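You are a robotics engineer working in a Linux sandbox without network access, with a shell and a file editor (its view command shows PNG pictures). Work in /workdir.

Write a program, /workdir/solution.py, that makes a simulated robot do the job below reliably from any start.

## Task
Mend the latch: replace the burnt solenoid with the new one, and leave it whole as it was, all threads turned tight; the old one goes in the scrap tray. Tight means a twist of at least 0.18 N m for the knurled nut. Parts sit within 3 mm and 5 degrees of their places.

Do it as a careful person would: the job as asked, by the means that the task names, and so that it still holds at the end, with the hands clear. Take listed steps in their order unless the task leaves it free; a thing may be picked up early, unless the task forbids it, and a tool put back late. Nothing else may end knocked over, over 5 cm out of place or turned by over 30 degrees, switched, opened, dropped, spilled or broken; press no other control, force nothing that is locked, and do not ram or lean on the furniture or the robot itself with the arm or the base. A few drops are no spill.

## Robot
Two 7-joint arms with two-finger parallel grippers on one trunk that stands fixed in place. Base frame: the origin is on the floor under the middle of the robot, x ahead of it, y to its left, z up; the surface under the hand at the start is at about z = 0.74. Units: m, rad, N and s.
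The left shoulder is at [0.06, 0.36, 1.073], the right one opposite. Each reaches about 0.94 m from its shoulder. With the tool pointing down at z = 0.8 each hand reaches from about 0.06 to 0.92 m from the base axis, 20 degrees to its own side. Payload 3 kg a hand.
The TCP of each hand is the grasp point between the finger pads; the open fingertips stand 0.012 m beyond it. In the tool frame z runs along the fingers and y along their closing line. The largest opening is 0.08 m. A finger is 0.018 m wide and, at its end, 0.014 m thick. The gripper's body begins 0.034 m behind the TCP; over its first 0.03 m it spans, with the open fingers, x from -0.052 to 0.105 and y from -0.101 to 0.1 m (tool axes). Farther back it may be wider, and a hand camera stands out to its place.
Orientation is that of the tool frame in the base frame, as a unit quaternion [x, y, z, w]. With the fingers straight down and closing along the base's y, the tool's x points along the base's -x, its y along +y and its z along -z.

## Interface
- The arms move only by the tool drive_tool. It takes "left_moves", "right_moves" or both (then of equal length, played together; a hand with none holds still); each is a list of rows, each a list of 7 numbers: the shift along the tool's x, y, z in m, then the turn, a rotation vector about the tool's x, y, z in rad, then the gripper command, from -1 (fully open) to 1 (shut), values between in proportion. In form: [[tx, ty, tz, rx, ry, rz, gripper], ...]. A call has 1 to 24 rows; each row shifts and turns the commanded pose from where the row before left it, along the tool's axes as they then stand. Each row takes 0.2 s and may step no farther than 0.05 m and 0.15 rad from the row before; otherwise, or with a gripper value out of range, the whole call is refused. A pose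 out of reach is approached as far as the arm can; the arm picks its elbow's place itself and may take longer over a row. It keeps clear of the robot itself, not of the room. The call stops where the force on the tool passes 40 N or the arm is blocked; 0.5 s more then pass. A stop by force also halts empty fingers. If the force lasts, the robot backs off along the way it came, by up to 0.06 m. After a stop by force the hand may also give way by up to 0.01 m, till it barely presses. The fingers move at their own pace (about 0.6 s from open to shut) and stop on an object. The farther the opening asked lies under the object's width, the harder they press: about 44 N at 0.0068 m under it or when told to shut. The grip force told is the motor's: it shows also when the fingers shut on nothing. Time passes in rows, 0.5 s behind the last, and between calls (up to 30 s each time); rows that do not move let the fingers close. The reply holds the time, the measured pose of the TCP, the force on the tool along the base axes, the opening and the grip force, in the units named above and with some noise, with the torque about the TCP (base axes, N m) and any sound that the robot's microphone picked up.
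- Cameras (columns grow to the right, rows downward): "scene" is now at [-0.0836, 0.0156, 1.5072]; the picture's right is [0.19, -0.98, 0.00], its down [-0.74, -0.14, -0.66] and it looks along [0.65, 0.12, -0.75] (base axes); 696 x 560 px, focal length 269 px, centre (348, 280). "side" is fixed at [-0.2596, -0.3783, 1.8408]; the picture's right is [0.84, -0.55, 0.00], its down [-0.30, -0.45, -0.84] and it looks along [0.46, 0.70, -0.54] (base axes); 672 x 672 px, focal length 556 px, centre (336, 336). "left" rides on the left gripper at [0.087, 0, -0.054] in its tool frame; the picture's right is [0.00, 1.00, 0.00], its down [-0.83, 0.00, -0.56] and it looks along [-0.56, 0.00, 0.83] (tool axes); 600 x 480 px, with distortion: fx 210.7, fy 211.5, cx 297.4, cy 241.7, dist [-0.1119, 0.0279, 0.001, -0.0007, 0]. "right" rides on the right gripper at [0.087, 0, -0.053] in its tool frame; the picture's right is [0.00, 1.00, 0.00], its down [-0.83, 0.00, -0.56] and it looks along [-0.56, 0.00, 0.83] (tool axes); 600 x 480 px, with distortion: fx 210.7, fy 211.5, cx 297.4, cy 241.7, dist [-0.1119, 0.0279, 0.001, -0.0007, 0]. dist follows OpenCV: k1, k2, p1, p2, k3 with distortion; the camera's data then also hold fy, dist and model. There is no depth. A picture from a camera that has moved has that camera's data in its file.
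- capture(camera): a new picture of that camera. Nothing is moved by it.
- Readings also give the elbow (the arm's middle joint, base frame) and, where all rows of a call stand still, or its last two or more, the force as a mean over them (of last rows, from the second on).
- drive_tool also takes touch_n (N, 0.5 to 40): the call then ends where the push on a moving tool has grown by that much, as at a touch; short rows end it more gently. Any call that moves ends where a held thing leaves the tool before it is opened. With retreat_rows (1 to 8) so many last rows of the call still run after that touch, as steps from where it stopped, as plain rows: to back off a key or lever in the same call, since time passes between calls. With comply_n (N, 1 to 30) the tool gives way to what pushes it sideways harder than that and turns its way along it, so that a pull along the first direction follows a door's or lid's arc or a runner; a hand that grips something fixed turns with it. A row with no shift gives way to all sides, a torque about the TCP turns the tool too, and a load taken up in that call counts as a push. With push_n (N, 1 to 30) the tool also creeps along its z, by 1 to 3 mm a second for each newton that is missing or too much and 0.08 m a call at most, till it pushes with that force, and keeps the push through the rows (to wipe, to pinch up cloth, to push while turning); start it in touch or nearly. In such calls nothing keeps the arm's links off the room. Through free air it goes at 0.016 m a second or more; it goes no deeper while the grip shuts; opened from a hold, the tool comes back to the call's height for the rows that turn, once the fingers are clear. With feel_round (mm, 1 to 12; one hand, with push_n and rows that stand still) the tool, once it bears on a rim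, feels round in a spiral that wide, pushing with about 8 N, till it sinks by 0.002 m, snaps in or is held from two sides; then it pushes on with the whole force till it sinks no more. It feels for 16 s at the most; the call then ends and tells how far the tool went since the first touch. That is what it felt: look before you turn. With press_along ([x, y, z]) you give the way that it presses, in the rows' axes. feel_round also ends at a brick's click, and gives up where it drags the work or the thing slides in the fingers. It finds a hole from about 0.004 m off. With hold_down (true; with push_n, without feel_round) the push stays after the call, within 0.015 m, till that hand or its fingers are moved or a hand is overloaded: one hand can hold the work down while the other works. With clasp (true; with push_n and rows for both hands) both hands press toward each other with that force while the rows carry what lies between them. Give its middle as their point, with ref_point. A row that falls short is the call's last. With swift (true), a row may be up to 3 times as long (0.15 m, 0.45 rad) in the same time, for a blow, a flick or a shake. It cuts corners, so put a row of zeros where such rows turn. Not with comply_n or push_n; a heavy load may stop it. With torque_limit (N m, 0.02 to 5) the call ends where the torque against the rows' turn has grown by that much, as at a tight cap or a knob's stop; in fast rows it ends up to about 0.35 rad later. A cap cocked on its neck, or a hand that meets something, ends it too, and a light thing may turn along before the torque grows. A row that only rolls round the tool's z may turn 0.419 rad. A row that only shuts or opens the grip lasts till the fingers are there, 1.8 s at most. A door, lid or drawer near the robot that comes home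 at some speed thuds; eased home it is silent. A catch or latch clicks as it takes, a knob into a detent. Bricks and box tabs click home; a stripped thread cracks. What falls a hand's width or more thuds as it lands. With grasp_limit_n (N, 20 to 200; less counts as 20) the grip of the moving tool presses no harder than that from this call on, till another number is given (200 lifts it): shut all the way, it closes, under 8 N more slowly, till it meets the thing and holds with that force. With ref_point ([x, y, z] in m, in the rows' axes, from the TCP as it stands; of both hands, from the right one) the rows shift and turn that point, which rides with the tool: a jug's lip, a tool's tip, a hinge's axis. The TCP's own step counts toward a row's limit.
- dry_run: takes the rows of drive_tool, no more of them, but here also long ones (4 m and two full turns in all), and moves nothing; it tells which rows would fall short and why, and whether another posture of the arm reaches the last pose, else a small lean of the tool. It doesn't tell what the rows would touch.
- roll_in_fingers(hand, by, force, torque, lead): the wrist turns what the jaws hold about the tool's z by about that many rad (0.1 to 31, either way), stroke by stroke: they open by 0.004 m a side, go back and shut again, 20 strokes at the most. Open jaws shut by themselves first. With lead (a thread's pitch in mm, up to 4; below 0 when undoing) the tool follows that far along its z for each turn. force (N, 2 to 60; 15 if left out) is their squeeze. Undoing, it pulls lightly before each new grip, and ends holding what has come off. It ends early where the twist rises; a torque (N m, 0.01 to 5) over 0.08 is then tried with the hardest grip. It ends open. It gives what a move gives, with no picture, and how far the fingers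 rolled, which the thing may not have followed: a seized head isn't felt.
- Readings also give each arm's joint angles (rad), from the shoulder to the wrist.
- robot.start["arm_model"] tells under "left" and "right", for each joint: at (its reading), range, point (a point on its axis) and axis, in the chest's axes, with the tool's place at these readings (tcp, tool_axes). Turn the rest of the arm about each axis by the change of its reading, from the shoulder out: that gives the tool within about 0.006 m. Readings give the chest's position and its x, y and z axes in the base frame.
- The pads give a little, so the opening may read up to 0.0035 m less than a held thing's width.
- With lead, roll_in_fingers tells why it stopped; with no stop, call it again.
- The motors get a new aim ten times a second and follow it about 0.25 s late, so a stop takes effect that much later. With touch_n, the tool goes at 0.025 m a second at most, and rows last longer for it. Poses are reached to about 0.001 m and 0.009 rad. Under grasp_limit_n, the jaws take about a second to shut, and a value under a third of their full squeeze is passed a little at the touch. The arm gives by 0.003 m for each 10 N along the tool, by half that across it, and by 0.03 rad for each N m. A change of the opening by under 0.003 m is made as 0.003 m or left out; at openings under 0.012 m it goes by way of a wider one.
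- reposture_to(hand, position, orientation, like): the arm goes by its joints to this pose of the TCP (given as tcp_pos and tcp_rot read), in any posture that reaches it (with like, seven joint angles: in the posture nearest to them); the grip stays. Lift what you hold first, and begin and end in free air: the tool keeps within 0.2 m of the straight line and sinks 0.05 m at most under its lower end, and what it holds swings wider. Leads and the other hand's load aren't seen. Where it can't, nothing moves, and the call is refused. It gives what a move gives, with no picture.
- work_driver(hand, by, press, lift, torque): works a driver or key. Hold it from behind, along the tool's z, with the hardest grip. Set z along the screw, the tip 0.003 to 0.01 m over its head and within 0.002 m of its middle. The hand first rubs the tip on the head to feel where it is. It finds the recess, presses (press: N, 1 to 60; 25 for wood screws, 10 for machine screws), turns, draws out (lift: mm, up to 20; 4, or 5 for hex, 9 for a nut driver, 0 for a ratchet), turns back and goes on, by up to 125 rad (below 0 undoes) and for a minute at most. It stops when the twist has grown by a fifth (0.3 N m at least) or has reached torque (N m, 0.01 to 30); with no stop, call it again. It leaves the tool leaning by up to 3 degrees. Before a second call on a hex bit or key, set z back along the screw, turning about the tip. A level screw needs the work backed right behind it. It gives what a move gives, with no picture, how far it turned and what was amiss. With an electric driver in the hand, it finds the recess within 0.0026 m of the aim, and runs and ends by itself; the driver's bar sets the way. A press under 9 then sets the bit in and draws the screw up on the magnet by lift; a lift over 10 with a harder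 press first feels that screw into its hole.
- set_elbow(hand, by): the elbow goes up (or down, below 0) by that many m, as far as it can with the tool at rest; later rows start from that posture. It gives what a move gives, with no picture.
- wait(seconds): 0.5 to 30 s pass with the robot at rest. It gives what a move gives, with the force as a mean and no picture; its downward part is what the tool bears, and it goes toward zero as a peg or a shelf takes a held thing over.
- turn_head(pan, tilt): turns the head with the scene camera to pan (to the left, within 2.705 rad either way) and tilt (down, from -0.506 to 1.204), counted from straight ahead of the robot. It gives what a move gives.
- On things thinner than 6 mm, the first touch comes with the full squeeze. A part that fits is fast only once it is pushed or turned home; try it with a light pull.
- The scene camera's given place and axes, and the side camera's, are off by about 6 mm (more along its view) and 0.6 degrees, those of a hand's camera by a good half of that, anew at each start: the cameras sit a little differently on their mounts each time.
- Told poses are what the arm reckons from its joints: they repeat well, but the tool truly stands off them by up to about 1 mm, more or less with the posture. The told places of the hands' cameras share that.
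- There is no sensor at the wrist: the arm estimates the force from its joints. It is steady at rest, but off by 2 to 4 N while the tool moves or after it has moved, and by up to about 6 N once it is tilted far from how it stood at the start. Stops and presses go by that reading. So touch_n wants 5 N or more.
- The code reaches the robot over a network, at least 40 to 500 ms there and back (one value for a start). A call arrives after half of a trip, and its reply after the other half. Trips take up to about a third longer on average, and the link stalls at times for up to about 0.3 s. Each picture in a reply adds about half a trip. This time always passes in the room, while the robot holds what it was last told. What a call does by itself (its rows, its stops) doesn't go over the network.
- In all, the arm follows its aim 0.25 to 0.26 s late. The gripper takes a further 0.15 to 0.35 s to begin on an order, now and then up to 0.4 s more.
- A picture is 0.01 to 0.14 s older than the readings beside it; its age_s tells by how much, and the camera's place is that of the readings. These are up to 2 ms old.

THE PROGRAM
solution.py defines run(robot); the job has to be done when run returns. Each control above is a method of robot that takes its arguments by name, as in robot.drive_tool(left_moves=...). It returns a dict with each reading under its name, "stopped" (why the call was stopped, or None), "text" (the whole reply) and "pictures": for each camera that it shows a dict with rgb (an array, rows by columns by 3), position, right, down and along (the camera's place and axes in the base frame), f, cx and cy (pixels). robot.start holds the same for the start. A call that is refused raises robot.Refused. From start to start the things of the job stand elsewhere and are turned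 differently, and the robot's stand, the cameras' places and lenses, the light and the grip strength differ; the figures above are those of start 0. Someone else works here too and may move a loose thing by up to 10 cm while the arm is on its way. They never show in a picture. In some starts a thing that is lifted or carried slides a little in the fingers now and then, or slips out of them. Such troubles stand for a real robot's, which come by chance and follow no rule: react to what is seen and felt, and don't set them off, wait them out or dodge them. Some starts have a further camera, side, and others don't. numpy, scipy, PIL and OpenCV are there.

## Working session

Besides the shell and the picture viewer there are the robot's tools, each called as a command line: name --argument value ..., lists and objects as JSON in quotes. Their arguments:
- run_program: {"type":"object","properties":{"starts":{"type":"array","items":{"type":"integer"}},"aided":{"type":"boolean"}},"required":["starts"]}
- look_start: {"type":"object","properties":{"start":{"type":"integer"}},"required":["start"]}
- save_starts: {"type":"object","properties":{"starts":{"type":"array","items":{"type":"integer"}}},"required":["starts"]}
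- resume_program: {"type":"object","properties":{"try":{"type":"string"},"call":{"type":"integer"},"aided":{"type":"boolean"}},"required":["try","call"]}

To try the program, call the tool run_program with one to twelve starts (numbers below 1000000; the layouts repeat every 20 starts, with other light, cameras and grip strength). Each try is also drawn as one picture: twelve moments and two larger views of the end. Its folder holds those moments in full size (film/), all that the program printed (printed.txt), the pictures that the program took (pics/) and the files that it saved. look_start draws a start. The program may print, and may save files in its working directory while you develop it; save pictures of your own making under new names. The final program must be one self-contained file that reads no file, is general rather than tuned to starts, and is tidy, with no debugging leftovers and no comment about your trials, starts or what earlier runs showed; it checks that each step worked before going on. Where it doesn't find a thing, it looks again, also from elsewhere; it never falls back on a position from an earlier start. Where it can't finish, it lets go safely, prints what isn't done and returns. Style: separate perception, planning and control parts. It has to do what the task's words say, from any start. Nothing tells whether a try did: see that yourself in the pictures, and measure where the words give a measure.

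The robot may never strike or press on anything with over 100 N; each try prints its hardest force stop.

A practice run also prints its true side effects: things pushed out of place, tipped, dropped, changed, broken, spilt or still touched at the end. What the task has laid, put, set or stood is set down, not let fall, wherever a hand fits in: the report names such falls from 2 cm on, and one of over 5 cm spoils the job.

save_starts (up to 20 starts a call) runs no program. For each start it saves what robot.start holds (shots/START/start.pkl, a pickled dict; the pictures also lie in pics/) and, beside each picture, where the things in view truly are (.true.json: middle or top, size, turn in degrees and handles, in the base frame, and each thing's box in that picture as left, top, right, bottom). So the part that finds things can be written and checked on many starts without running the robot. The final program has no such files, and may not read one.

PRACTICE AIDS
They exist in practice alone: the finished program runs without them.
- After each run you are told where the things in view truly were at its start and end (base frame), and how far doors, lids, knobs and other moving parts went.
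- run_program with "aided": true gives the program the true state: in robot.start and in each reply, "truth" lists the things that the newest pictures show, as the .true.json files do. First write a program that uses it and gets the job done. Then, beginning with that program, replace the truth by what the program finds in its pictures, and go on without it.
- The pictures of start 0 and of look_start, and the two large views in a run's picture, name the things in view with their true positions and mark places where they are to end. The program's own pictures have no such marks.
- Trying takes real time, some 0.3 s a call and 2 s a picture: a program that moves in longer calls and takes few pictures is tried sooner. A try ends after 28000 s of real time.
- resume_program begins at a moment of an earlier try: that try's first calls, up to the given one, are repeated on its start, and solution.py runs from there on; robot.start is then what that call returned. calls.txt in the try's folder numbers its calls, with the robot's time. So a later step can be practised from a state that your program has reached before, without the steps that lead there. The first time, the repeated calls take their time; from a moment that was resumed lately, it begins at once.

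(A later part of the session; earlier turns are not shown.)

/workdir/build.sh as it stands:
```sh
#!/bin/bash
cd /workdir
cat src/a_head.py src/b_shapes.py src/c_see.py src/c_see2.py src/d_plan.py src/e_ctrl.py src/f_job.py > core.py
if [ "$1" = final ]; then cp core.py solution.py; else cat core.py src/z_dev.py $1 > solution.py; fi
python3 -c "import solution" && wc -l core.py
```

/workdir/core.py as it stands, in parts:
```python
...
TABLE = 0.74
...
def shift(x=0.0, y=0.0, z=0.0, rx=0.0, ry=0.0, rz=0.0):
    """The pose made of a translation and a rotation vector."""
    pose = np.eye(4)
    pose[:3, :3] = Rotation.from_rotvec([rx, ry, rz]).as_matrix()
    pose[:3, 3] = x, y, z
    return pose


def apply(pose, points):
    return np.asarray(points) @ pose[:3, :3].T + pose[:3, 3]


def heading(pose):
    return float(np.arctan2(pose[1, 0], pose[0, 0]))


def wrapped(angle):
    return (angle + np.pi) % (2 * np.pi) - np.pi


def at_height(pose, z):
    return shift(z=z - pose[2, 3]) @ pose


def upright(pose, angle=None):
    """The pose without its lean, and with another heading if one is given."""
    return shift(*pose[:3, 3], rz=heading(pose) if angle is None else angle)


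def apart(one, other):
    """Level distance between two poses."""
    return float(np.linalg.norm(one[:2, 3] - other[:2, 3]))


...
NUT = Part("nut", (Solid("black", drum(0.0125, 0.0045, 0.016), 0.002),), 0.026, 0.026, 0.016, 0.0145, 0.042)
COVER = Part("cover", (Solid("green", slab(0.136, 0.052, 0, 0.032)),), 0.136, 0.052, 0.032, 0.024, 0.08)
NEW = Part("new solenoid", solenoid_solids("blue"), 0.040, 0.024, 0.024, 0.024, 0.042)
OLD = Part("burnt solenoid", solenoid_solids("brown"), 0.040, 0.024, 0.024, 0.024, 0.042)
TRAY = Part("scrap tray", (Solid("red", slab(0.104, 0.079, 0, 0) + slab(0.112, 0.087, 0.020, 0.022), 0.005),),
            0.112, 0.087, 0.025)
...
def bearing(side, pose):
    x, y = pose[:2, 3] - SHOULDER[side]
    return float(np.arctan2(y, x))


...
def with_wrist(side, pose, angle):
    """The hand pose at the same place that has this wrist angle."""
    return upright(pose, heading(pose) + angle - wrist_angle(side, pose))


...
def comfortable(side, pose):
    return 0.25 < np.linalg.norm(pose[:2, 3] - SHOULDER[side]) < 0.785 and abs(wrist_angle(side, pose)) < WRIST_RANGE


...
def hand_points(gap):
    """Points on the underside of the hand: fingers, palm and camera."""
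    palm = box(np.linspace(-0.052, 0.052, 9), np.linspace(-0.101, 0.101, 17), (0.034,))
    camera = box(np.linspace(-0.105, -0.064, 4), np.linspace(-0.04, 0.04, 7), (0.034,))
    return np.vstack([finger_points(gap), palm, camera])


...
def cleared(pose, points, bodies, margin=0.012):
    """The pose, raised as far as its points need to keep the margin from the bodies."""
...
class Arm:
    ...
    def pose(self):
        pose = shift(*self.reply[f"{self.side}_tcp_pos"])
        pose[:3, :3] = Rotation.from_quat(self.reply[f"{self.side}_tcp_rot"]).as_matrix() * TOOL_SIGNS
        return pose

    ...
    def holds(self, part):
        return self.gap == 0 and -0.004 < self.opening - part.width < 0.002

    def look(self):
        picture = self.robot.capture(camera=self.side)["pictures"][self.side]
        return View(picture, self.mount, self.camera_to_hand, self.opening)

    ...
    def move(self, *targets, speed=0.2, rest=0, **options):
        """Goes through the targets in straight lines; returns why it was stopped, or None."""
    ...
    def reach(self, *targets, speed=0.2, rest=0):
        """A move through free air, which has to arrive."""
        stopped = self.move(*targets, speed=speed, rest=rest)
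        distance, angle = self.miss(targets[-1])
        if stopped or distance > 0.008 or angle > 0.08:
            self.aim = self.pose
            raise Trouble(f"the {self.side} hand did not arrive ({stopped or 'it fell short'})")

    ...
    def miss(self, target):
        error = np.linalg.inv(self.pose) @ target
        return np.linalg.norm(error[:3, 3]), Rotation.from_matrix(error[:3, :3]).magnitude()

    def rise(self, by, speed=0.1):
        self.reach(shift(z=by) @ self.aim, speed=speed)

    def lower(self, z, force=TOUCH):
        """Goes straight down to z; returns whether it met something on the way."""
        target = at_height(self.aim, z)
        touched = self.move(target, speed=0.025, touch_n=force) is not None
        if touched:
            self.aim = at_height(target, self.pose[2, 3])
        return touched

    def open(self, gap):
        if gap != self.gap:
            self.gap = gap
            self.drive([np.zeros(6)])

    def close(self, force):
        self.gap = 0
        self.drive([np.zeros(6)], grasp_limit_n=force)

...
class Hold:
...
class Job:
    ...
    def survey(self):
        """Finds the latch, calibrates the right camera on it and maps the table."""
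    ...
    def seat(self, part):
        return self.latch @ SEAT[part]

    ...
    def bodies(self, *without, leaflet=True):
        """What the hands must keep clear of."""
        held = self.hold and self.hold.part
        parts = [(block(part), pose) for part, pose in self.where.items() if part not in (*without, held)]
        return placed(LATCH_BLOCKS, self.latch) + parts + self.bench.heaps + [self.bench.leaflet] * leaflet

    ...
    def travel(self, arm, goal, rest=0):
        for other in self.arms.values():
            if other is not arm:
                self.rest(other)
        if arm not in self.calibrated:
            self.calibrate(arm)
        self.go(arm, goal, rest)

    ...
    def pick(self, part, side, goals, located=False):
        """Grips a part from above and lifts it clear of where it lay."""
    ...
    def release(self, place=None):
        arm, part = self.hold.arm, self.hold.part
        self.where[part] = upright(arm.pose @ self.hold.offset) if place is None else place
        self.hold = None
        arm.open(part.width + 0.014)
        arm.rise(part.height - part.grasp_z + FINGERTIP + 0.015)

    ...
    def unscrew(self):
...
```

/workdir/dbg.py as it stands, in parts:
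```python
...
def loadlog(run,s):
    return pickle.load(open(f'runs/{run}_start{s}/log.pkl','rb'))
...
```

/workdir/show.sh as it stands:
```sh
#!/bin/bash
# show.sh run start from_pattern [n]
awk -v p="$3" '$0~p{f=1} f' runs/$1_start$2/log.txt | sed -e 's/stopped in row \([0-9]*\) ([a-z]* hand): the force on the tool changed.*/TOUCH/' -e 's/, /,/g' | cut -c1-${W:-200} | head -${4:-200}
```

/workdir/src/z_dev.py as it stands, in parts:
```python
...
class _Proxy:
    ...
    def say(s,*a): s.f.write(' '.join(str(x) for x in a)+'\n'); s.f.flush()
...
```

```bash
cd /workdir && ./show.sh 017 0 '^#303' 40; ./show.sh 017 0 '>> scrap_old' 130 | grep -v "fit \|colour" | cut -c1-170; python3 - <<'EOF'
from dbg import *
L=loadlog('017',0)
for n in (214,241,243): print([l for l in L[1][n-1][2]['text'].split('\n') if not l.startswith(('left','chest','head','right_'))])
EOF
```

```text
#303 t615.1 drive r 1 {'grasp_limit_n': 40} [0.5476,0.0511,0.8043] [0.0,0.1,-140.1] F [3.8,1.4,-0.1] Tz 0.07 o 0.0241 44.1  
#304 t616.0 drive r 12 {'torque_limit': 0.2} [0.5478,0.0515,0.8041] [0.0,0.1,-147.7] F [-0.6,-1.4,-0.1] Tz 0.15 o 0.0241 43.9  stopped in row 2 (right hand): the torque grew by the amount asked; the c
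#305 t617.0 drive r 1  [0.5477,0.0515,0.8041] [0.0,0.0,-147.7] F [-0.7,2.4,-0.7] Tz 0.12 o 0.0421 0.0  
#306 t618.0 drive r 2  [0.548,0.0514,0.8049] [0.0,0.0,-140.0] F [0.0,2.4,0.5] Tz -0.02 o 0.0421 0.0  
#307 t619.8 drive r 1 {'grasp_limit_n': 40} [0.548,0.0516,0.8049] [0.0,0.0,-140.1] F [0.4,2.6,0.5] Tz -0.13 o 0.0241 44.2  
#308 t620.7 drive r 12 {'torque_limit': 0.2} [0.5481,0.0516,0.8049] [0.0,0.0,-144.9] F [0.8,-1.2,0.1] Tz 0.02 o 0.0243 43.8  stopped in row 2 (right hand): the torque grew by the amount asked; the com
#309 t621.9 drive r 1  [0.548,0.0518,0.805] [0.0,0.0,-144.6] F [0.9,2.8,-0.5] Tz 0.04 o 0.0421 0.1  
      TRUTH {'knurled': ([0.548,0.051,0.793],170.0,0)}
#310 t622.8 drive r 2  [0.5475,0.0515,0.8045] [0.0,0.0,-139.6] F [-0.4,1.1,2.7] Tz 0.12 o 0.0421 0.1  
#311 t624.7 drive r 1 {'grasp_limit_n': 40} [0.5477,0.0514,0.8045] [0.0,0.0,-139.7] F [1.4,0.5,2.5] Tz -0.05 o 0.0241 43.9  
#312 t625.6 drive r 12 {'torque_limit': 0.2} [0.5476,0.0512,0.8045] [0.0,0.1,-145.6] F [-0.4,1.4,-1.7] Tz 0.22 o 0.0241 44.3  stopped in row 2 (right hand): the torque grew by the amount asked; the co
      TRUTH {'knurled': ([0.548,0.051,0.793],169.0,0)}
#313 t626.8 drive r 1  [0.5476,0.0513,0.8045] [0.1,-0.0,-145.6] F [0.1,1.8,-1.7] Tz 0.06 o 0.0419 0.0  
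#314 t628.6 drive r 6  [0.5476,0.0515,0.7994] [0.0,0.2,113.3] F [-2.1,2.6,1.1] Tz -0.08 o 0.0419 0.1  
#315 t630.2 drive r 1 {'grasp_limit_n': 40} [0.5473,0.0517,0.799] [0.1,0.1,113.7] F [-3.0,-1.3,3.0] Tz 0.3 o 0.0247 44.0  
#316 t656.4 roll_ r  {'hand': 'right','by': 6,'force': 30,'torque': 0.3,'lead': 1.0} [0.5474,0.0509,0.7988] [0.2,-0.0,91.0] F [0.4,2.6,-1.0] Tz 0.21 o 0.0394 0.1 3.56 the twist at the wrist rose to th
#317 t682.5 roll_ r  {'hand': 'right','by': 6,'force': 30,'torque': 0.3,'lead': 1.0} [0.5473,0.0499,0.7992] [0.0,-0.5,88.5] F [0.0,2.4,-0.6] Tz 0.12 o 0.0385 0.0 3.159 the twist at the wrist rose to t
      TRUTH {'knurled': ([0.548,0.051,0.793],168.0,0)}
#318 t706.1 roll_ r  {'hand': 'right','by': 6,'force': 30,'torque': 0.3,'lead': 1.0} [0.5475,0.0507,0.7991] [-0.1,0.3,-74.5] F [-0.3,1.9,0.0] Tz 0.06 o 0.0391 0.1 6.004 
      TRUTH {'knurled': ([0.548,0.051,0.793],167.0,0)}
#319 t728.1 roll_ r  {'hand': 'right','by': 6,'force': 30,'torque': 0.3,'lead': 1.0} [0.5474,0.0509,0.799] [0.0,-0.3,89.9] F [2.2,1.5,-0.9] Tz 0.09 o 0.0394 0.1 0.017 the twist at the wrist rose to th
>> withdraw
#320 t732.3 drive r 14  [0.3601,-0.3993,1.0798] [0.1,0.0,-0.3] F [0.4,1.1,-2.4] Tz 0.15 o 0.0394 0.1  
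>> scrap_old
>> pick burnt solenoid
>> locate burnt solenoid
     choose_grasp left [0.0,0.0,-28.0][0.0,0.0,180.0] 0.033 True
#86 t146.8 drive l 1  [0.3597,0.3992,1.0794] [0.0,0.0,0.0] F [1.3,0.9,0.7] Tz 0.04 o 0.0335 0.0  
#87 t150.0 drive r 13  [0.3588,-0.3985,1.0797] [0.5,-0.3,-0.2] F [-1.1,2.2,-2.3] Tz -0.13 o 0.0659 0.1  
>> calibrate
#88 t153.2 drive l 13  [0.4657,0.2023,0.9787] [0.1,0.2,-101.9] F [0.7,1.9,0.4] Tz -0.03 o 0.0335 0.1  
#89 t156.2 drive l 12  [0.5472,0.0507,0.9001] [0.2,-0.1,-179.9] F [1.6,1.6,0.6] Tz -0.14 o 0.0335 0.0  
#90 capture left
#91 t159.5 drive l 13  [0.5476,0.0511,0.8714] [0.1,-0.2,-78.1] F [0.3,1.9,0.8] Tz 0.03 o 0.0335 0.1  
#92 t162.4 drive l 12  [0.5479,0.0513,0.8496] [-0.1,0.1,0.1] F [1.3,0.5,0.0] Tz 0.06 o 0.0335 0.0  
#93 capture left
#94 t165.8 drive l 13  [0.5479,0.0135,0.8123] [-0.1,0.1,-90.2] F [0.7,1.0,1.0] Tz 0.06 o 0.0335 0.1  
#95 t166.8 drive l 2  [0.5469,0.0132,0.8126] [-0.1,0.1,-90.0] F [1.2,1.1,1.3] Tz 0.0 o 0.0335 0.0  
#96 t167.8 drive l 2  [0.5469,0.0133,0.8125] [-0.1,0.1,-90.0] F [1.2,1.1,1.2] Tz -0.02 o 0.0335 0.1  
#97 t169.7 drive l 7 {'touch_n': 8.0} [0.5474,0.0135,0.7804] [-0.1,0.1,-90.0] F [1.7,0.1,1.1] Tz 0.06 o 0.0335 0.1  
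#98 t170.9 drive l 1 {'grasp_limit_n': 40} [0.5475,0.0135,0.7809] [0.0,-0.3,-90.0] F [1.0,0.4,2.3] Tz 0.03 o 0.0232 43.6  
      TRUTH {'burnt s': ([0.548,0.019,0.765],-90.0,1)}
#99 t172.3 drive l 4  [0.5475,0.0136,0.7965] [0.0,-0.3,-90.0] F [1.7,0.9,-1.8] Tz -0.15 o 0.0232 44.1  
      TRUTH {'burnt s': ([0.547,0.019,0.781],-90.0,1)}
#100 t173.9 drive l 17  [0.5554,0.0741,0.8339] [0.1,-0.4,-82.6] F [1.2,-0.6,0.1] Tz 0.05 o 0.0 30.6  stopped in row 6 (left hand): the held thing left the tool; the comma
      TRUTH {'burnt s': ([0.478,0.037,0.755],3.0,90)}
!! scrap_old the left hand did not arrive (stopped in row 6 (left hand): the held thing left the tool; the commanded pose is now the measured one)
>> let_go
>> scrap_old
>> pick burnt solenoid
>> locate burnt solenoid
#101 t175.1 drive l 3  [0.5626,0.0124,0.8287] [0.1,-0.2,-82.7] F [1.3,0.5,0.5] Tz -0.01 o 0.0 30.3  
#102 capture left
     sits False
#103 t179.4 drive l 18  [0.5059,0.112,0.8287] [0.1,0.1,142.6] F [1.5,0.4,0.5] Tz -0.08 o 0.0 30.3  
#104 capture left
     sits False
#105 t181.7 drive l 7  [0.4102,0.0292,0.8287] [0.0,0.1,-176.6] F [0.9,1.7,0.3] Tz -0.06 o 0.0 31.2  
#106 capture left
     sits False
     choose_grasp left [0.0,0.0,-24.0][0.0,0.0,180.0] 0.042 True
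#107 t183.3 drive l 1  [0.4103,0.0293,0.8287] [0.0,0.1,-176.6] F [0.8,1.4,0.2] Tz -0.05 o 0.0419 0.0  
#108 t188.7 drive l 24  [0.4798,0.0344,0.7964] [0.0,0.0,1.7] F [0.2,1.1,1.1] Tz 0.0 o 0.0419 0.1  
#109 capture left
>> locate burnt solenoid
#110 t190.1 drive l 3  [0.5418,0.0373,0.8297] [0.0,0.0,1.6] F [0.1,0.5,2.1] Tz -0.05 o 0.0419 0.0  
#111 capture left
     sits False
#112 t191.8 drive l 4  [0.6106,0.0771,0.8296] [0.1,0.1,15.9] F [0.2,0.9,0.4] Tz 0.09 o 0.0419 0.1  
#113 capture left
     sits False
#114 t197.4 drive l 24  [0.4907,0.0431,0.8296] [-0.2,-0.1,-164.1] F [1.7,1.5,0.7] Tz -0.07 o 0.0419 0.1  
#115 capture left
     sits False
#116 t202.5 drive l 22  [0.5762,0.051,1.0503] [0.0,0.0,0.1] F [1.7,0.1,-0.4] Tz 0.06 o 0.0419 0.1  
#117 capture left
#118 t204.7 drive l 7  [0.5417,0.0346,0.8296] [0.1,0.0,0.0] F [1.2,1.1,0.2] Tz -0.1 o 0.0419 0.1  
#119 capture left
     sits False
#120 t206.3 drive l 4  [0.6106,0.0761,0.8291] [0.1,0.1,14.0] F [0.7,-0.7,0.6] Tz -0.02 o 0.0419 0.1  
#121 capture left
     sits False
#122 t211.9 drive l 24  [0.4897,0.0448,0.8294] [-0.2,0.3,-165.9] F [1.9,1.4,0.5] Tz -0.05 o 0.0419 0.2  
#123 capture left
     sits False
#124 t217.1 drive l 22  [0.5769,0.2215,1.0504] [-0.1,-0.1,-0.2] F [1.2,0.1,-0.4] Tz -0.07 o 0.0419 0.0  
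#125 capture left
#126 t220.4 drive l 13  [0.5392,0.0284,0.8288] [0.0,-0.1,-0.3] F [0.9,0.0,0.5] Tz 0.09 o 0.0419 0.0  
#127 capture left
     sits False
#128 t226.0 drive l 24  [0.4154,0.0287,0.8292] [0.2,0.1,179.7] F [2.7,0.7,-0.2] Tz 0.08 o 0.0419 0.1  
#129 capture left
     sits False
     choose_grasp left [0.0,0.0,-24.0][0.0,0.0,0.0] 0.042 True
#130 t231.7 drive l 24  [0.4796,0.0354,0.7969] [-0.2,-0.1,0.3] F [0.2,0.9,0.5] Tz 0.05 o 0.0419 0.1  
#131 capture left
#132 t232.9 drive l 2  [0.4803,0.0368,0.7959] [0.2,-0.0,4.4] F [1.3,-0.6,0.4] Tz -0.02 o 0.0419 0.2  
#133 t233.9 drive l 2  [0.4802,0.0382,0.7958] [0.2,-0.0,4.4] F [0.7,-1.1,0.4] Tz 0.01 o 0.0419 0.0  
#134 t235.8 drive l 7 {'touch_n': 8.0} [0.4799,0.0377,0.7637] [0.2,-0.0,4.4] F [0.7,0.0,1.7] Tz 0.05 o 0.0419 0.0  
#135 t237.5 drive l 1 {'grasp_limit_n': 40} [0.4802,0.0378,0.7638] [0.2,-0.0,4.4] F [0.2,0.7,1.9] Tz 0.01 o 0.0238 43.6  
      TRUTH {'burnt s': ([0.478,0.038,0.755],5.0,90)}
['t: 358.9', "right joints allow a turn about the tool's z of: [1.047, -5.76]", 'stops so far: 1, the hardest at 40 N', 'stopped in row 1 (right hand): the force on the tool passed its limit at 40 N (the readings are from after the stop); the commanded pose is now the measured one']
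['t: 439.3', 'stops so far: 1, the hardest at 40 N', 'fingers rolled: 3.56', 'strokes: 4', 'stopped: the twist at the wrist rose to the torque asked for']
['t: 517.1', 'stops so far: 1, the hardest at 40 N', 'fingers rolled: 6.004', 'strokes: 4']
```

```bash
cd /workdir && cat > src/x_slip.py <<'EOF'

def _truth(p,name):
    for n,k,e in reversed(_LOG):
        for x in e.get('truth') or []:
            if x['name']==name and 'centre' in x: return x
def _tp(x):
    c=np.array(x['centre'],float);a=np.radians(x['yaw'])
    if 'solenoid' in x['name']: c[:2]+=0.006*np.array([np.cos(a),np.sin(a)]);a+=np.pi
    return shift(c[0],c[1],TABLE,rz=a)
def _run(robot):
    job=Job(robot); job.survey(); arm=job.right; say=robot.say
    rng=np.random.default_rng(1)
    A=job.latch@shift(x=-0.17); 
    for cyc in range(16):
        grip=(20,40)[cyc%2]; h=(0.012,0.05)[(cyc//2)%2]
        x=_truth(robot,'solenoid'); P=_tp(x); job.where[NEW]=P
        if not comfortable('right',P@shift(z=0.024)): P=P@shift(rz=np.pi)
        arm.open(0.05)
        job.travel(arm,P@shift(z=0.06)); arm.look()
        x=_truth(robot,'solenoid'); Q=_tp(x)
        if apart(Q,P)>0.003: continue
        arm.lower(TABLE+0.024); arm.close(grip)
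        if not arm.holds(NEW): say('MISSED'); arm.open(0.05); arm.rise(0.04); continue
        job.hold=Hold(arm,NEW,shift(z=-0.024))
        def rel():
            x=_truth(robot,'solenoid'); return np.round(apply(np.linalg.inv(arm.pose),x['centre'])*1000,1).tolist(), round(float(np.degrees(wrapped(np.radians(x['yaw'])-heading(arm.pose))))), x['tilt']
        say('CYC',cyc,grip,h,rel())
        try:
            if apart(P,A)>0.05: job.travel(arm,upright(shift(z=0.024+h)@A,heading(arm.aim)))
            for k in range(3):
                for dx in (0.12,0.0):
                    arm.reach(upright(shift(x=dx,z=0.024+h)@A,heading(arm.aim)),speed=0.08); say('REL',rel())
            arm.lower(TABLE+0.012); job.release()
        except Trouble as e:
            say('SLIP',cyc,grip,h,rel(),str(e)[:60]); job.hold=None; arm.look(); say('AFTER',rel()); arm.open(0.05); arm.rise(0.04)
EOF
./build.sh src/x_slip.py
```

```text
1419 core.py
```

run_program --starts '[0,2]' --aided true

```text
start 0: the program ran to its end; ended at 344 s after 217 calls; force stops 1, the hardest at 40 N; side effects: none; picture: runs/018_start0/film.png
truly, at the start (base frame, m): solenoid middle [0.657, 0.021, 0.752], turned -125.0 degrees; latch cover middle [0.548, 0.051, 0.769], turned -90.0 degrees; knurled nut middle [0.548, 0.051, 0.793], turned -90.0 degrees; scrap tray top [0.577, 0.231, 0.744], turned -4.0 degrees; leaflet middle [0.946, -0.013, 0.873], turned -91.0 degrees; scrap tray middle [0.577, 0.231, 0.752], turned -4.0 degrees; orange t-shirt middle [0.547, -0.456, 0.763], its own corners (two of the hem, then the upper outer ends) [[0.458, -0.476, 0.742], [0.528, -0.535, 0.755], [0.602, -0.544, 0.751], [0.512, -0.355, 0.741]], the middle of its top edge [0.654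, -0.489, 0.754], 24% lying open
truly, at the end (base frame, m): solenoid middle [0.587, -0.117, 0.752], turned -141.0 degrees; latch cover middle [0.548, 0.051, 0.769], turned -90.0 degrees; knurled nut middle [0.548, 0.051, 0.793], turned -90.0 degrees; scrap tray top [0.577, 0.231, 0.744], turned -4.0 degrees; orange t-shirt middle [0.547, -0.456, 0.763], its own corners (two of the hem, then the upper outer ends) [[0.458, -0.476, 0.742], [0.528, -0.535, 0.755], [0.602, -0.544, 0.751], [0.512, -0.355, 0.741]], the middle of its top edge [0.654, -0.489, 0.754], 24% lying open; scrap tray middle [0.577, 0.231, 0.752], turned -4.0 degrees; leaflet middle [0.946, -0.013, 0.873], turned -91.0 degrees

start 2: the program ran to its end; ended at 443 s after 223 calls; force stops 0; side effects: none; picture: runs/018_start2/film.png
truly, at the start (base frame, m): solenoid middle [0.468, -0.105, 0.752], turned 164.0 degrees; latch cover middle [0.398, 0.051, 0.769], turned -90.0 degrees; knurled nut middle [0.398, 0.051, 0.793], turned -90.0 degrees; scrap tray top [0.377, 0.203, 0.744], turned 14.0 degrees; leaflet middle [0.678, -0.055, 0.873], turned -71.0 degrees; scrap tray middle [0.377, 0.203, 0.752], turned 14.0 degrees; orange t-shirt middle [0.397, -0.456, 0.763], its own corners (two of the hem, then the upper outer ends) [[0.308, -0.476, 0.742], [0.378, -0.535, 0.755], [0.452, -0.544, 0.751], [0.362, -0.355, 0.741]], the middle of its top edge [0.504, -0.489, 0.754], 24% lying open
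truly, at the end (base frame, m): solenoid middle [0.402, -0.122, 0.752], turned 145.0 degrees; latch cover middle [0.398, 0.051, 0.769], turned -90.0 degrees; knurled nut middle [0.398, 0.051, 0.793], turned -90.0 degrees; scrap tray top [0.377, 0.203, 0.744], turned 14.0 degrees; leaflet middle [0.678, -0.055, 0.873], turned -71.0 degrees; scrap tray middle [0.377, 0.203, 0.752], turned 14.0 degrees; orange t-shirt middle [0.397, -0.456, 0.763], its own corners (two of the hem, then the upper outer ends) [[0.308, -0.476, 0.742], [0.378, -0.535, 0.755], [0.452, -0.544, 0.751], [0.362, -0.355, 0.741]], the middle of its top edge [0.504, -0.489, 0.754], 24% lying open
```

```bash
cd /workdir; for s in 0 2; do grep -E "^(CYC|REL|SLIP|AFTER|MISSED)" runs/018_start$s/log.txt | tr '\n' ' ' | sed 's/CYC/\nCYC/g; s/REL //g; s/, /,/g'; echo; done
```

```text
CYC 0 20 0.012 ([6.6,-0.8,-12.3],180,0) ([6.7,-0.8,-11.8],180,0) ([6.8,-0.5,-12.9],180,0) ([6.5,-1.0,-12.6],180,0) ([6.3,-0.4,-13.1],180,0) ([6.2,-0.6,-12.3],180,0) ([6.1,-0.4,-13.2],180,0) 
CYC 1 40 0.012 ([5.9,-1.2,-12.0],180,0) ([6.0,-1.2,-12.3],180,0) ([6.1,-0.5,-12.0],180,0) SLIP 1 40 0.012 ([-3.5,6.9,-23.5],180,0) the right hand did not arrive (stopped in row 8 (right hand) AFTER ([-3.5,6.9,-23.5],180,0) 
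CYC 2 20 0.05 ([6.1,-0.6,-12.2],180,0) SLIP 2 20 0.05 ([40.1,-70.4,-52.4],164,90) the right hand did not arrive (stopped in row 4 (right hand) AFTER ([40.1,-70.4,-52.4],164,90) 
CYC 3 40 0.05 ([5.4,-1.0,-11.8],180,90) ([5.3,-0.1,-12.1],180,90) ([5.6,-0.2,-12.3],180,90) ([5.9,-0.2,-12.6],180,90) ([5.3,-0.4,-12.2],180,90) ([5.4,0.1,-12.5],180,90) ([5.2,-0.8,-12.2],180,90) 
CYC 4 20 0.012 ([5.9,-0.6,-11.6],180,90) ([6.3,-0.8,-11.3],180,90) ([6.5,-0.3,-11.8],180,90) ([5.6,-0.6,-11.5],180,90) ([6.1,0.2,-11.9],180,90) ([6.3,-0.1,-11.5],180,90) ([6.5,-0.2,-11.2],180,90) 
CYC 5 40 0.012 ([6.3,-0.3,-11.8],180,90) ([5.7,-0.6,-11.9],180,90) ([6.3,-0.8,-12.4],180,90) ([5.7,-0.0,-12.3],180,90) ([5.8,-0.2,-12.5],180,90) ([5.8,-0.8,-12.3],180,90) ([6.0,0.0,-12.3],180,90) 
CYC 6 20 0.05 ([5.7,0.1,-11.8],180,90) ([5.7,-0.9,-11.4],180,90) ([5.7,0.2,-11.4],180,90) ([5.6,0.0,-11.9],180,90) ([5.3,-0.3,-13.3],180,90) ([5.5,-0.0,-13.1],180,90) ([5.9,-0.8,-13.0],180,90) 
CYC 7 40 0.05 ([6.6,-0.1,-11.4],180,90) ([7.1,-0.5,-11.2],180,90) ([6.5,-0.9,-11.0],180,90) SLIP 7 40 0.05 ([-12.4,15.3,-61.8],180,90) the right hand did not arrive (stopped in row 5 (right hand) AFTER ([-12.4,15.3,-61.8],180,90) 
CYC 8 20 0.012 ([5.8,-0.2,-12.2],180,90) ([5.9,-0.8,-11.5],180,90) ([5.5,0.0,-12.4],180,90) ([6.0,-0.6,-11.8],180,90) ([5.0,-0.2,-12.3],180,90) ([5.5,-0.9,-11.5],180,90) ([5.9,-0.6,-12.3],180,90) 
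CYC 9 40 0.012 ([6.1,0.0,-12.5],180,90) ([6.1,-0.9,-12.6],180,90) ([5.7,-0.4,-14.1],180,90) SLIP 9 40 0.012 ([-6.9,11.8,-23.6],180,90) the right hand did not arrive (stopped in row 5 (right hand) AFTER ([-7.6,11.1,-23.6],180,90) 
CYC 10 20 0.05 ([5.5,-0.3,-11.4],180,90) SLIP 10 20 0.05 ([-10.0,13.2,-51.7],180,90) the right hand did not arrive (stopped in row 6 (right hand) AFTER ([-10.0,13.2,-51.7],180,90) 
CYC 11 40 0.05 ([5.0,-0.9,-11.6],180,90) ([4.9,-0.1,-11.4],180,90) ([4.9,0.0,-12.1],180,90) ([5.2,-1.3,-11.2],180,90) ([5.2,-0.1,-11.6],180,90) ([4.7,0.0,-12.0],180,90) ([5.5,-1.0,-12.2],180,90) 
CYC 12 20 0.012 ([5.9,-0.4,-11.8],180,90) ([4.8,-0.6,-12.0],180,90) ([5.2,-1.0,-11.8],180,90) ([5.9,-0.5,-11.5],180,90) ([5.3,-0.3,-11.8],180,90) ([5.7,-1.0,-11.4],180,90) ([5.2,-0.8,-11.9],180,90) 
CYC 13 40 0.012 ([6.3,-0.9,-12.3],180,90) ([6.5,-0.2,-12.2],180,90) ([6.6,-0.4,-12.3],180,90) ([6.4,-0.5,-12.5],180,90) ([6.9,-0.9,-12.3],180,90) ([6.5,-0.2,-12.0],180,90) ([6.1,-0.1,-12.5],180,90) 
CYC 14 20 0.05 ([6.6,-0.2,-11.9],180,90) ([6.7,0.1,-11.8],180,90) ([6.7,-0.9,-11.9],180,90) ([6.8,-0.7,-11.3],180,90) ([6.8,-0.9,-11.9],180,90) ([6.5,-0.9,-12.1],180,90) ([6.6,-0.4,-12.4],180,90) 
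CYC 15 40 0.05 ([6.0,-0.4,-11.7],180,90) ([6.3,-0.1,-12.2],180,90) ([6.0,-0.4,-11.4],180,90) ([5.8,-0.5,-11.7],180,90) ([6.4,0.3,-12.0],180,90) ([6.2,-1.1,-11.4],180,90) SLIP 15 40 0.05 ([24.6,-15.6,-62.8],180,90) the right hand did not arrive (stopped in row 8 (right hand) AFTER ([24.6,-15.6,-62.8],180,90) 

CYC 0 20 0.012 ([6.3,0.3,-12.2],180,0) ([6.6,-0.1,-11.9],180,0) ([6.5,-0.1,-12.4],180,0) ([6.6,0.6,-12.8],180,0) ([7.0,-0.0,-12.2],180,0) ([6.2,0.1,-12.5],180,0) ([6.7,-0.1,-12.5],180,0) 
CYC 1 40 0.012 ([6.0,0.1,-12.3],180,0) ([6.5,-0.5,-12.7],180,0) ([6.9,0.1,-12.2],180,0) ([5.6,0.4,-12.5],180,0) ([5.8,-0.4,-12.1],180,0) ([6.5,-0.2,-12.5],180,0) ([6.1,0.2,-11.9],180,0) 
CYC 2 20 0.05 ([6.2,-0.0,-12.4],180,0) ([5.6,0.4,-12.6],180,0) ([5.7,-0.1,-12.1],180,0) ([6.5,0.5,-12.1],180,0) ([6.4,-0.1,-12.3],180,0) ([6.1,-0.1,-12.3],180,0) ([6.5,-0.1,-12.1],180,0) 
CYC 3 40 0.05 ([5.6,-0.4,-11.9],180,0) ([5.0,0.3,-12.0],180,0) ([5.2,0.3,-11.4],180,0) ([5.1,-0.1,-11.6],180,0) ([5.8,-0.0,-12.2],180,0) ([5.1,-0.1,-11.7],180,0) ([5.4,0.1,-11.5],180,0) 
CYC 4 20 0.012 ([5.6,0.2,-11.9],180,0) ([6.0,-0.1,-12.2],180,0) ([6.2,-0.0,-12.2],180,0) ([5.7,-0.2,-12.0],180,0) ([5.8,0.5,-12.4],180,0) ([5.9,0.1,-12.1],180,0) ([6.2,0.2,-11.8],180,0) 
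CYC 5 40 0.012 ([5.7,-0.5,-11.3],180,0) ([5.3,0.2,-11.0],180,0) ([5.0,0.6,-10.9],180,0) ([6.1,0.1,-11.5],180,0) ([5.6,0.4,-10.6],180,0) ([5.5,0.4,-11.2],180,0) SLIP 5 40 0.012 ([41.2,14.1,-23.5],178,0) the right hand did not arrive (stopped in row 8 (right hand) AFTER ([41.2,14.1,-23.5],178,0) 
CYC 6 20 0.05 ([5.9,0.3,-12.1],180,1) ([6.1,-0.1,-12.4],180,1) ([6.9,0.1,-14.2],180,1) ([6.0,0.3,-14.7],-180,1) ([6.5,0.4,-14.8],180,1) ([6.4,0.1,-15.3],180,1) ([6.2,0.2,-17.0],180,2) 
CYC 7 40 0.05 ([5.8,0.5,-12.6],180,0) ([5.5,-0.5,-12.8],180,0) ([5.8,0.0,-12.7],180,0) ([6.1,0.0,-12.4],180,0) ([5.6,-0.2,-12.4],180,0) ([6.3,-0.2,-12.6],180,0) ([6.1,0.3,-12.4],180,0) 
CYC 8 20 0.012 ([6.5,0.3,-11.6],180,0) ([6.2,-0.2,-14.3],180,1) SLIP 8 20 0.012 ([34.6,10.2,-24.3],180,0) the right hand did not arrive (stopped in row 8 (right hand) AFTER ([34.6,10.2,-24.3],180,0) 
CYC 9 40 0.012 ([5.9,0.3,-12.4],180,0) ([5.7,-0.2,-12.3],180,0) ([6.3,0.2,-12.1],180,0) ([6.3,-0.2,-13.1],180,0) ([5.9,-0.2,-12.2],180,0) ([6.5,0.2,-12.0],180,0) ([6.5,-0.2,-12.2],180,0) 
CYC 10 20 0.05 ([6.3,-0.1,-11.6],180,0) ([6.3,0.3,-12.2],-180,0) ([6.1,-0.2,-13.2],180,1) ([5.4,0.3,-13.5],180,0) ([6.6,-0.1,-13.6],180,1) ([5.9,-0.5,-13.5],180,0) ([6.3,-0.1,-13.6],-180,1) 
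CYC 11 40 0.05 ([6.5,0.4,-12.5],-180,0) SLIP 11 40 0.05 ([-21.7,-8.1,-52.1],180,0) the right hand did not arrive (stopped in row 8 (right hand) AFTER ([-21.7,-8.1,-52.1],180,0) 
CYC 12 20 0.012 ([5.5,-0.2,-11.7],-180,0) ([6.0,-0.2,-15.0],-180,0) ([5.5,0.7,-14.9],-180,0) ([5.3,0.0,-15.1],180,0) ([5.3,-0.4,-14.7],-180,0) ([6.1,0.4,-14.2],-180,0) ([5.8,-0.4,-13.9],-180,0) 
CYC 13 40 0.012 ([6.0,-0.3,-12.3],-180,0) ([5.7,-0.3,-12.5],-180,0) ([5.8,0.2,-12.3],-180,0) ([5.8,0.3,-12.7],-180,0) ([5.4,-0.0,-12.3],-180,0) ([5.3,-0.4,-12.4],-180,0) ([5.8,0.3,-12.3],-180,0) 
CYC 14 20 0.05 ([6.7,-0.2,-11.9],-180,0) SLIP 14 20 0.05 ([-21.2,-45.6,-54.8],163,90) the right hand did not arrive (stopped in row 8 (right hand) AFTER ([-21.2,-45.6,-54.8],163,90) 
CYC 15 40 0.05 ([5.9,-0.0,-11.9],-180,90) ([5.0,0.2,-11.8],-180,90) ([5.7,-0.1,-12.2],-180,90) ([5.7,0.2,-12.3],-180,90) ([5.8,0.6,-11.9],-180,90) ([5.8,-0.1,-12.3],-180,90) ([5.3,0.0,-12.2],-180,90) 
```

```bash
cd /workdir && cat > src/x_common.py <<'EOF'

NAMES={NUT:'knurled nut',COVER:'latch cover',NEW:'solenoid',OLD:'burnt solenoid',TRAY:'scrap tray'}
def _truth(part):
    for n,k,e in reversed(_LOG):
        for x in e.get('truth') or []:
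            if x['name']==NAMES[part] and 'centre' in x: return x
def _tp(x):
    c=np.array(x['centre'],float);a=np.radians(x['yaw'])
    if 'solenoid' in x['name']: c[:2]+=0.006*np.array([np.cos(a),np.sin(a)]);a+=np.pi
    return shift(c[0],c[1],x['foot_top_z'][0],rz=a)
EOF
cat src/x_common.py > src/x_env.py; cat >> src/x_env.py <<'EOF'
def _run(robot):
    job=Job(robot); job.survey(); arm=job.right; say=robot.say
    A=shift(job.latch[0,3]-0.03,job.latch[1,3]-0.24,TABLE+0.14)
    b=bearing('right',A)
    arm.open(0.04)
    for hd,tilts in ((90,[(0,45),(0,55),(0,65),(0,-25),(0,-32),(0,-40),(0,-50)]),(0,[(20,0),(30,0),(40,0)])):
        H=upright(A,b+np.radians(hd)); job.travel(arm,H)
        for r,p in tilts:
            T=H@shift(rx=np.radians(r),ry=np.radians(p))
            try:
                arm.reach(T); arm.reach(at_height(T,TABLE+0.07)); t=arm.lower(TABLE,6)
                say('ENV',hd,r,p,t,round((arm.pose[2,3]-TABLE)*1000,1),arm.reply['right_joint angles'],arm.reply['right_ft_torque']); arm.reach(T)
            except Trouble as e: say('ENVFAIL',hd,r,p,e,arm.reply['right_joint angles'])
        arm.reach(H)
    for hd in (0,45,135,180,-45):
        H=upright(A,b+np.radians(hd)); job.travel(arm,H)
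        for p in (45,-45):
            T=H@shift(ry=np.radians(p))
            try:
                arm.reach(T); say('TILT',hd,p,arm.reply['right_joint angles'],arm.miss(T))
            except Trouble as e: say('TILTFAIL',hd,p,e,arm.reply['right_joint angles'],arm.miss(T))
        arm.move(H)
    r=robot.r.dry_run(right_moves=[[0,0,0,0,0.7,0,0],[0.9,0,0,0,0,0,0]]); say({k:v for k,v in r.items() if k!='truth'})
    r=robot.r.dry_run(right_moves=[[0,0,0,0,0.2,0,0]]); say({k:v for k,v in r.items() if k!='truth'})
EOF
./build.sh src/x_env.py
```

```text
1419 core.py
```

run_program --starts '[0]' --aided true

```text
start 0: the program ran to its end; ended at 142 s after 82 calls; force stops 3, the hardest at 40 N; side effects: none; picture: runs/019_start0/film.png
truly, at the start (base frame, m): solenoid middle [0.657, 0.021, 0.752], turned -125.0 degrees; latch cover middle [0.548, 0.051, 0.769], turned -90.0 degrees; knurled nut middle [0.548, 0.051, 0.793], turned -90.0 degrees; scrap tray top [0.577, 0.231, 0.744], turned -4.0 degrees; leaflet middle [0.946, -0.013, 0.873], turned -91.0 degrees; scrap tray middle [0.577, 0.231, 0.752], turned -4.0 degrees; orange t-shirt middle [0.547, -0.456, 0.763], its own corners (two of the hem, then the upper outer ends) [[0.458, -0.476, 0.742], [0.528, -0.535, 0.755], [0.602, -0.544, 0.751], [0.512, -0.355, 0.741]], the middle of its top edge [0.654, -0.489, 0.754], 24% lying open
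truly, at the end (base frame, m): solenoid middle [0.657, 0.021, 0.752], turned -125.0 degrees; latch cover middle [0.548, 0.051, 0.769], turned -90.0 degrees; knurled nut middle [0.548, 0.051, 0.793], turned -90.0 degrees; scrap tray top [0.577, 0.231, 0.744], turned -4.0 degrees; orange t-shirt middle [0.547, -0.456, 0.763], its own corners (two of the hem, then the upper outer ends) [[0.458, -0.476, 0.742], [0.528, -0.535, 0.755], [0.602, -0.544, 0.751], [0.512, -0.355, 0.741]], the middle of its top edge [0.654, -0.489, 0.754], 24% lying open; scrap tray middle [0.577, 0.231, 0.752], turned -4.0 degrees
```

```bash
cd /workdir; ls runs | tail -2; grep -E "^(ENV|TILT|\{)" runs/019_start0/log.txt | cut -c1-900
```

```text
018_start2
019_start0
ENV 90 0 45 True 14.5 [0.236, 0.635, 0.328, 2.164, -1.223, 1.065, -0.389] [-0.2, 0.26, 0.12]
ENV 90 0 55 True 16.1 [0.323, 0.691, 0.309, 2.11, -1.246, 1.241, -0.335] [-0.07, 0.13, 0.29]
ENV 90 0 65 True 27.2 [0.408, 0.738, 0.281, 2.053, -1.25, 1.417, -0.316] [-0.07, 0.33, 0.23]
ENV 90 0 -25 True 14.4 [-0.321, 0.607, 0.559, 2.342, 0.337, 0.37, -2.084] [-0.33, 0.16, 0.09]
ENV 90 0 -32 True 14.9 [-0.405, 0.649, 0.609, 2.309, 0.438, 0.452, -2.217] [-0.27, 0.03, -0.11]
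ENV 90 0 -40 True 23.1 [-0.49, 0.679, 0.656, 2.278, 0.527, 0.562, -2.328] [-0.22, 0.04, -0.04]
ENV 90 0 -50 True 40.4 [-0.581, 0.709, 0.695, 2.236, 0.597, 0.724, -2.414] [-0.44, -0.07, -0.23]
ENV 0 20 0 True 22.7 [-0.147, 0.531, 0.428, 2.358, 0.384, 0.363, -0.497] [-0.25, 0.13, -0.08]
ENV 0 30 0 True 27.5 [-0.234, 0.552, 0.471, 2.314, 0.592, 0.497, -0.719] [-0.15, -0.05, -0.16]
ENV 0 40 0 True 33.0 [-0.3, 0.583, 0.482, 2.264, 0.723, 0.658, -0.876] [-0.1, 0.14, -0.23]
TILT 0 45 [0.091, 0.588, 0.305, 1.772, -0.131, 1.595, 0.106] (np.float64(0.0010670214919481173), 0.0051568706428484455)
TILT 0 -45 [1.976, 0.983, -1.354, 2.588, 2.433, 0.677, -1.604] (np.float64(0.0008337537890873079), 0.008679600371582295)
TILT 45 45 [1.616, 1.119, -1.26, 1.941, 0.459, 1.431, -1.101] (np.float64(0.0007597332095771531), 0.0070698471315099945)
TILT 45 -45 [1.44, 0.353, -1.182, 2.527, 1.808, 0.862, -2.363] (np.float64(0.0010124655396292577), 0.0070698471315099945)
TILT 135 45 [1.845, 0.789, -1.087, 2.63, 0.775, -0.133, -2.519] (np.float64(0.0013546356205440856), 0.006471717578928439)
TILT 135 -45 [0.911, 0.658, -0.812, 1.899, 0.766, 1.634, -2.991] (np.float64(0.0004390341967021993), 0.0037634318231299715)
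TILTFAIL 180 45 the right hand did not arrive (it fell short) [-0.154, 0.307, 0.576, 2.747, 0.283, -0.572, -3.456] (np.float64(0.0007009721155930472), 0.10518593159782973)
TILT 180 -45 [0.696, 0.6, -0.386, 1.772, 0.161, 1.6, -3.285] (np.float64(0.0005671833790541568), 0.006444400665866508)
TILT -45 45 [0.843, 0.616, -0.726, 1.904, 0.719, 1.599, 0.183] (np.float64(0.00036389002079996013), 0.005527044469714096)
TILT -45 -45 [1.861, 0.782, -1.15, 2.667, 0.487, -0.133, 0.864] (np.float64(0.00048030380965242357), 0.0023565261160955315)
{'stopped': None, 'text': "right hand would fall short: row 2 (row 2: the arm would meet the robot's body; short by 0.094 m and 0.0 rad; no clear posture reaches the last pose from here)", 'right hand would fall short': "row 2 (row 2: the arm would meet the robot's body; short by 0.094 m and 0.0 rad; no clear posture reaches the last pose from here)", 'pictures': {}}
{'stopped': None, 'text': 'every row is in reach', 'every row is in reach': '', 'pictures': {}}
```

```bash
cd /workdir && cat src/x_common.py > src/x_drop.py; cat >> src/x_drop.py <<'EOF'
def _run(robot):
    job=Job(robot); job.survey(); arm=job.right; say=robot.say
    rng=np.random.default_rng(int(job.latch[0,3]*1e4))
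    cases=[]
    def study(part):
        arm.open(0.08)
        x=_truth(part)
        c=np.array(x['centre']); 
        job.travel(arm,with_wrist('right',shift(c[0],c[1],TABLE+0.2),-1.2),rest=1); arm.look(); hi=robot.n
        x=_truth(part); c=np.array(x['centre'])+[*rng.normal(0,0.005,2),0]
        if c[2]<0.73 or not comfortable('right',upright(shift(*c),1.5)): return False
        ns=[]
        for w in (-135,-45,45,135):
            H=cleared(with_wrist('right',shift(c[0],c[1],max(c[2],0.76)+(0.09 if part is COVER else 0.07)),np.radians(w)),hand_points(0.08),job.bodies())
            arm.reach(upright(H,heading(arm.aim)),H,rest=1); arm.look(); ns.append(robot.n)
        cases.append(dict(part=part.name,hi=hi,ns=ns,truth={p.name:_truth(p) for p in NAMES},latch=job.latch,mount=arm.mount,seated=[p.name for p in job.seated],where={p.name:w for p,w in job.where.items()}))
        say('CASE',len(cases)-1,part.name,_truth(part))
        _pk.dump((cases,job.bench.edges,job.bench.leaflet[1]),open('cases.pkl','wb'))
        return True
    def grab(part):
        for k in range(3):
            x=_truth(part); P=_tp(x); foot,top=x['foot_top_z']
            H=at_height(P,max(top-0.002-0.003*k,foot+0.0145,0.7545))@shift(rz=np.pi/2*(k==2 or (k==1 and part is NUT)))
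            if not comfortable('right',H): H=H@shift(rz=np.pi)
            arm.open(0.08 if part is COVER else 0.046)
            job.travel(arm,at_height(H,top+0.03)); arm.lower(H[2,3]); arm.close(40)
            if arm.opening>0.012:
                job.hold=Hold(arm,part,np.linalg.inv(arm.pose)@upright(P)); arm.move(at_height(arm.aim,0.835),speed=0.06)
                if arm.opening>0.012: return True
            job.hold=None; arm.open(0.05); arm.move(at_height(upright(arm.aim),0.85)); arm.look()
        return False
    def drops(part,n,spots):
        for k in range(n):
            if not job.hold and not grab(part): return
            S=spots()@shift(z=0.06+part.grasp_z+rng.uniform(0,0.015))
            S=upright(S,heading(job.latch)+rng.normal(0,0.5) if part.long else heading(arm.aim))
            S=S@shift(rx=rng.normal(0,0.15),ry=rng.normal(0,0.15))
            job.hold=None
            arm.move(at_height(arm.aim,S[2,3]),S); arm.open(0.08); arm.move(at_height(upright(arm.aim),0.87))
            job.where.pop(part,None)
            if not study(part): return
        if grab(part):
            P={NUT:job.latch@shift(x=-0.2,y=0.06),COVER:job.latch@shift(x=-0.22,y=-0.04),OLD:job.latch@shift(y=0.09),NEW:job.latch@shift(x=-0.07,y=0.09)}[part]
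            job.hold=None; arm.move(at_height(P,0.835)); arm.move(at_height(P,0.8)); arm.lower(0.75); arm.open(0.08); arm.rise(0.07); arm.look(); job.where[part]=_tp(_truth(part))
    def safe(f,*a):
        try: f(*a)
        except Trouble as e: say('TROUBLE',e); job.hold=None; arm.open(0.08); arm.move(at_height(upright(arm.pose),0.88))
    job.unscrew()
    safe(drops,NUT,6,lambda: job.latch@shift(x=rng.uniform(-0.075,0.02),y=rng.choice([-1,1])*rng.uniform(0.022,0.034)))
    job.pick(COVER,'right',[job.seat(COVER)])
    safe(drops,COVER,6,lambda: job.latch@shift(x=rng.uniform(-0.05,0.02),y=rng.choice([-1,1])*rng.uniform(0.0,0.05)))
    job.pick(OLD,'right',[job.seat(OLD)])
    inl=lambda: job.latch@shift(x=rng.uniform(-0.075,-0.02),y=rng.uniform(-0.035,0.035),z=-0.018)
    safe(drops,OLD,5,inl)
    arm.look()
    safe(drops,NEW,6,inl)
EOF
./build.sh src/x_drop.py
```

```text
1419 core.py
```

run_program --starts '[3,8]' --aided true

```text
start 3: the program ran to its end; ended at 546 s after 365 calls; force stops 1, the hardest at 40 N; side effects: latch cover on the floor; picture: runs/020_start3/film.png
truly, at the start (base frame, m): solenoid middle [0.387, -0.186, 0.752], turned 102.0 degrees; latch cover middle [0.398, 0.051, 0.769], turned -90.0 degrees; knurled nut middle [0.398, 0.051, 0.793], turned -90.0 degrees; scrap tray top [0.522, 0.1, 0.744], turned 23.0 degrees; scrap tray middle [0.522, 0.1, 0.752], turned 23.0 degrees; leaflet middle [0.804, 0.018, 0.873], turned -95.0 degrees; orange t-shirt middle [0.397, -0.456, 0.763], its own corners (two of the hem, then the upper outer ends) [[0.308, -0.476, 0.742], [0.378, -0.535, 0.755], [0.452, -0.544, 0.751], [0.362, -0.355, 0.741]], the middle of its top edge [0.504, -0.489, 0.754], 24%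 lying open
truly, at the end (base frame, m): solenoid middle [0.309, -0.012, 0.752], turned -90.0 degrees; latch cover middle [0.361, -0.083, 0.016], turned 145.0 degrees; knurled nut middle [0.694, 0.113, 0.748], turned -68.0 degrees; burnt solenoid middle [0.306, 0.061, 0.752], turned -92.0 degrees; scrap tray top [0.531, 0.109, 0.744], turned 27.0 degrees; scrap tray middle [0.531, 0.109, 0.752], turned 27.0 degrees

start 8: the program ran to its end; ended at 351 s after 212 calls; force stops 0; side effects: latch cover is still touched; picture: runs/020_start8/film.png
truly, at the start (base frame, m): solenoid middle [0.38, -0.258, 0.752], turned 87.0 degrees; latch cover middle [0.398, -0.049, 0.769], turned -90.0 degrees; knurled nut middle [0.398, -0.049, 0.793], turned -90.0 degrees; scrap tray top [0.403, 0.142, 0.744], turned 5.0 degrees; leaflet middle [0.749, -0.074, 0.873], turned -73.0 degrees; orange t-shirt middle [0.397, -0.556, 0.763], its own corners (two of the hem, then the upper outer ends) [[0.308, -0.576, 0.742], [0.378, -0.635, 0.755], [0.452, -0.644, 0.751], [0.362, -0.455, 0.741]], the middle of its top edge [0.504, -0.589, 0.754], 24% lying open; scrap tray middle [0.403, 0.142, 0.752], turned 5.0 degrees
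truly, at the end (base frame, m): solenoid middle [0.38, -0.258, 0.752], turned 87.0 degrees; latch cover middle [0.446, -0.053, 0.766], turned -91.0 degrees; knurled nut middle [0.14, -0.102, 0.054], turned 166.0 degrees; burnt solenoid middle [0.398, -0.081, 0.765], turned -90.0 degrees; scrap tray top [0.403, 0.142, 0.744], turned 5.0 degrees; scrap tray middle [0.403, 0.142, 0.752], turned 5.0 degrees; leaflet middle [0.779, -0.063, 0.873], turned -70.0 degrees
Traceback (most recent call last):
  File "solution.py", line 1476, in run
    try: _run(p)
         ~~~~^^^
  File "solution.py", line 1540, in _run
    job.pick(OLD,'right',[job.seat(OLD)])
    ~~~~~~~~^^^^^^^^^^^^^^^^^^^^^^^^^^^^^
  File "solution.py", line 1469, in w
    try: return f(self,*a,**k)
                ~^^^^^^^^^^^^^
  File "solution.py", line 1255, in pick
    raise Trouble(f"the hand met something on its way to the {part.name}")
<run_path>.Trouble: the hand met something on its way to the burnt solenoid
```

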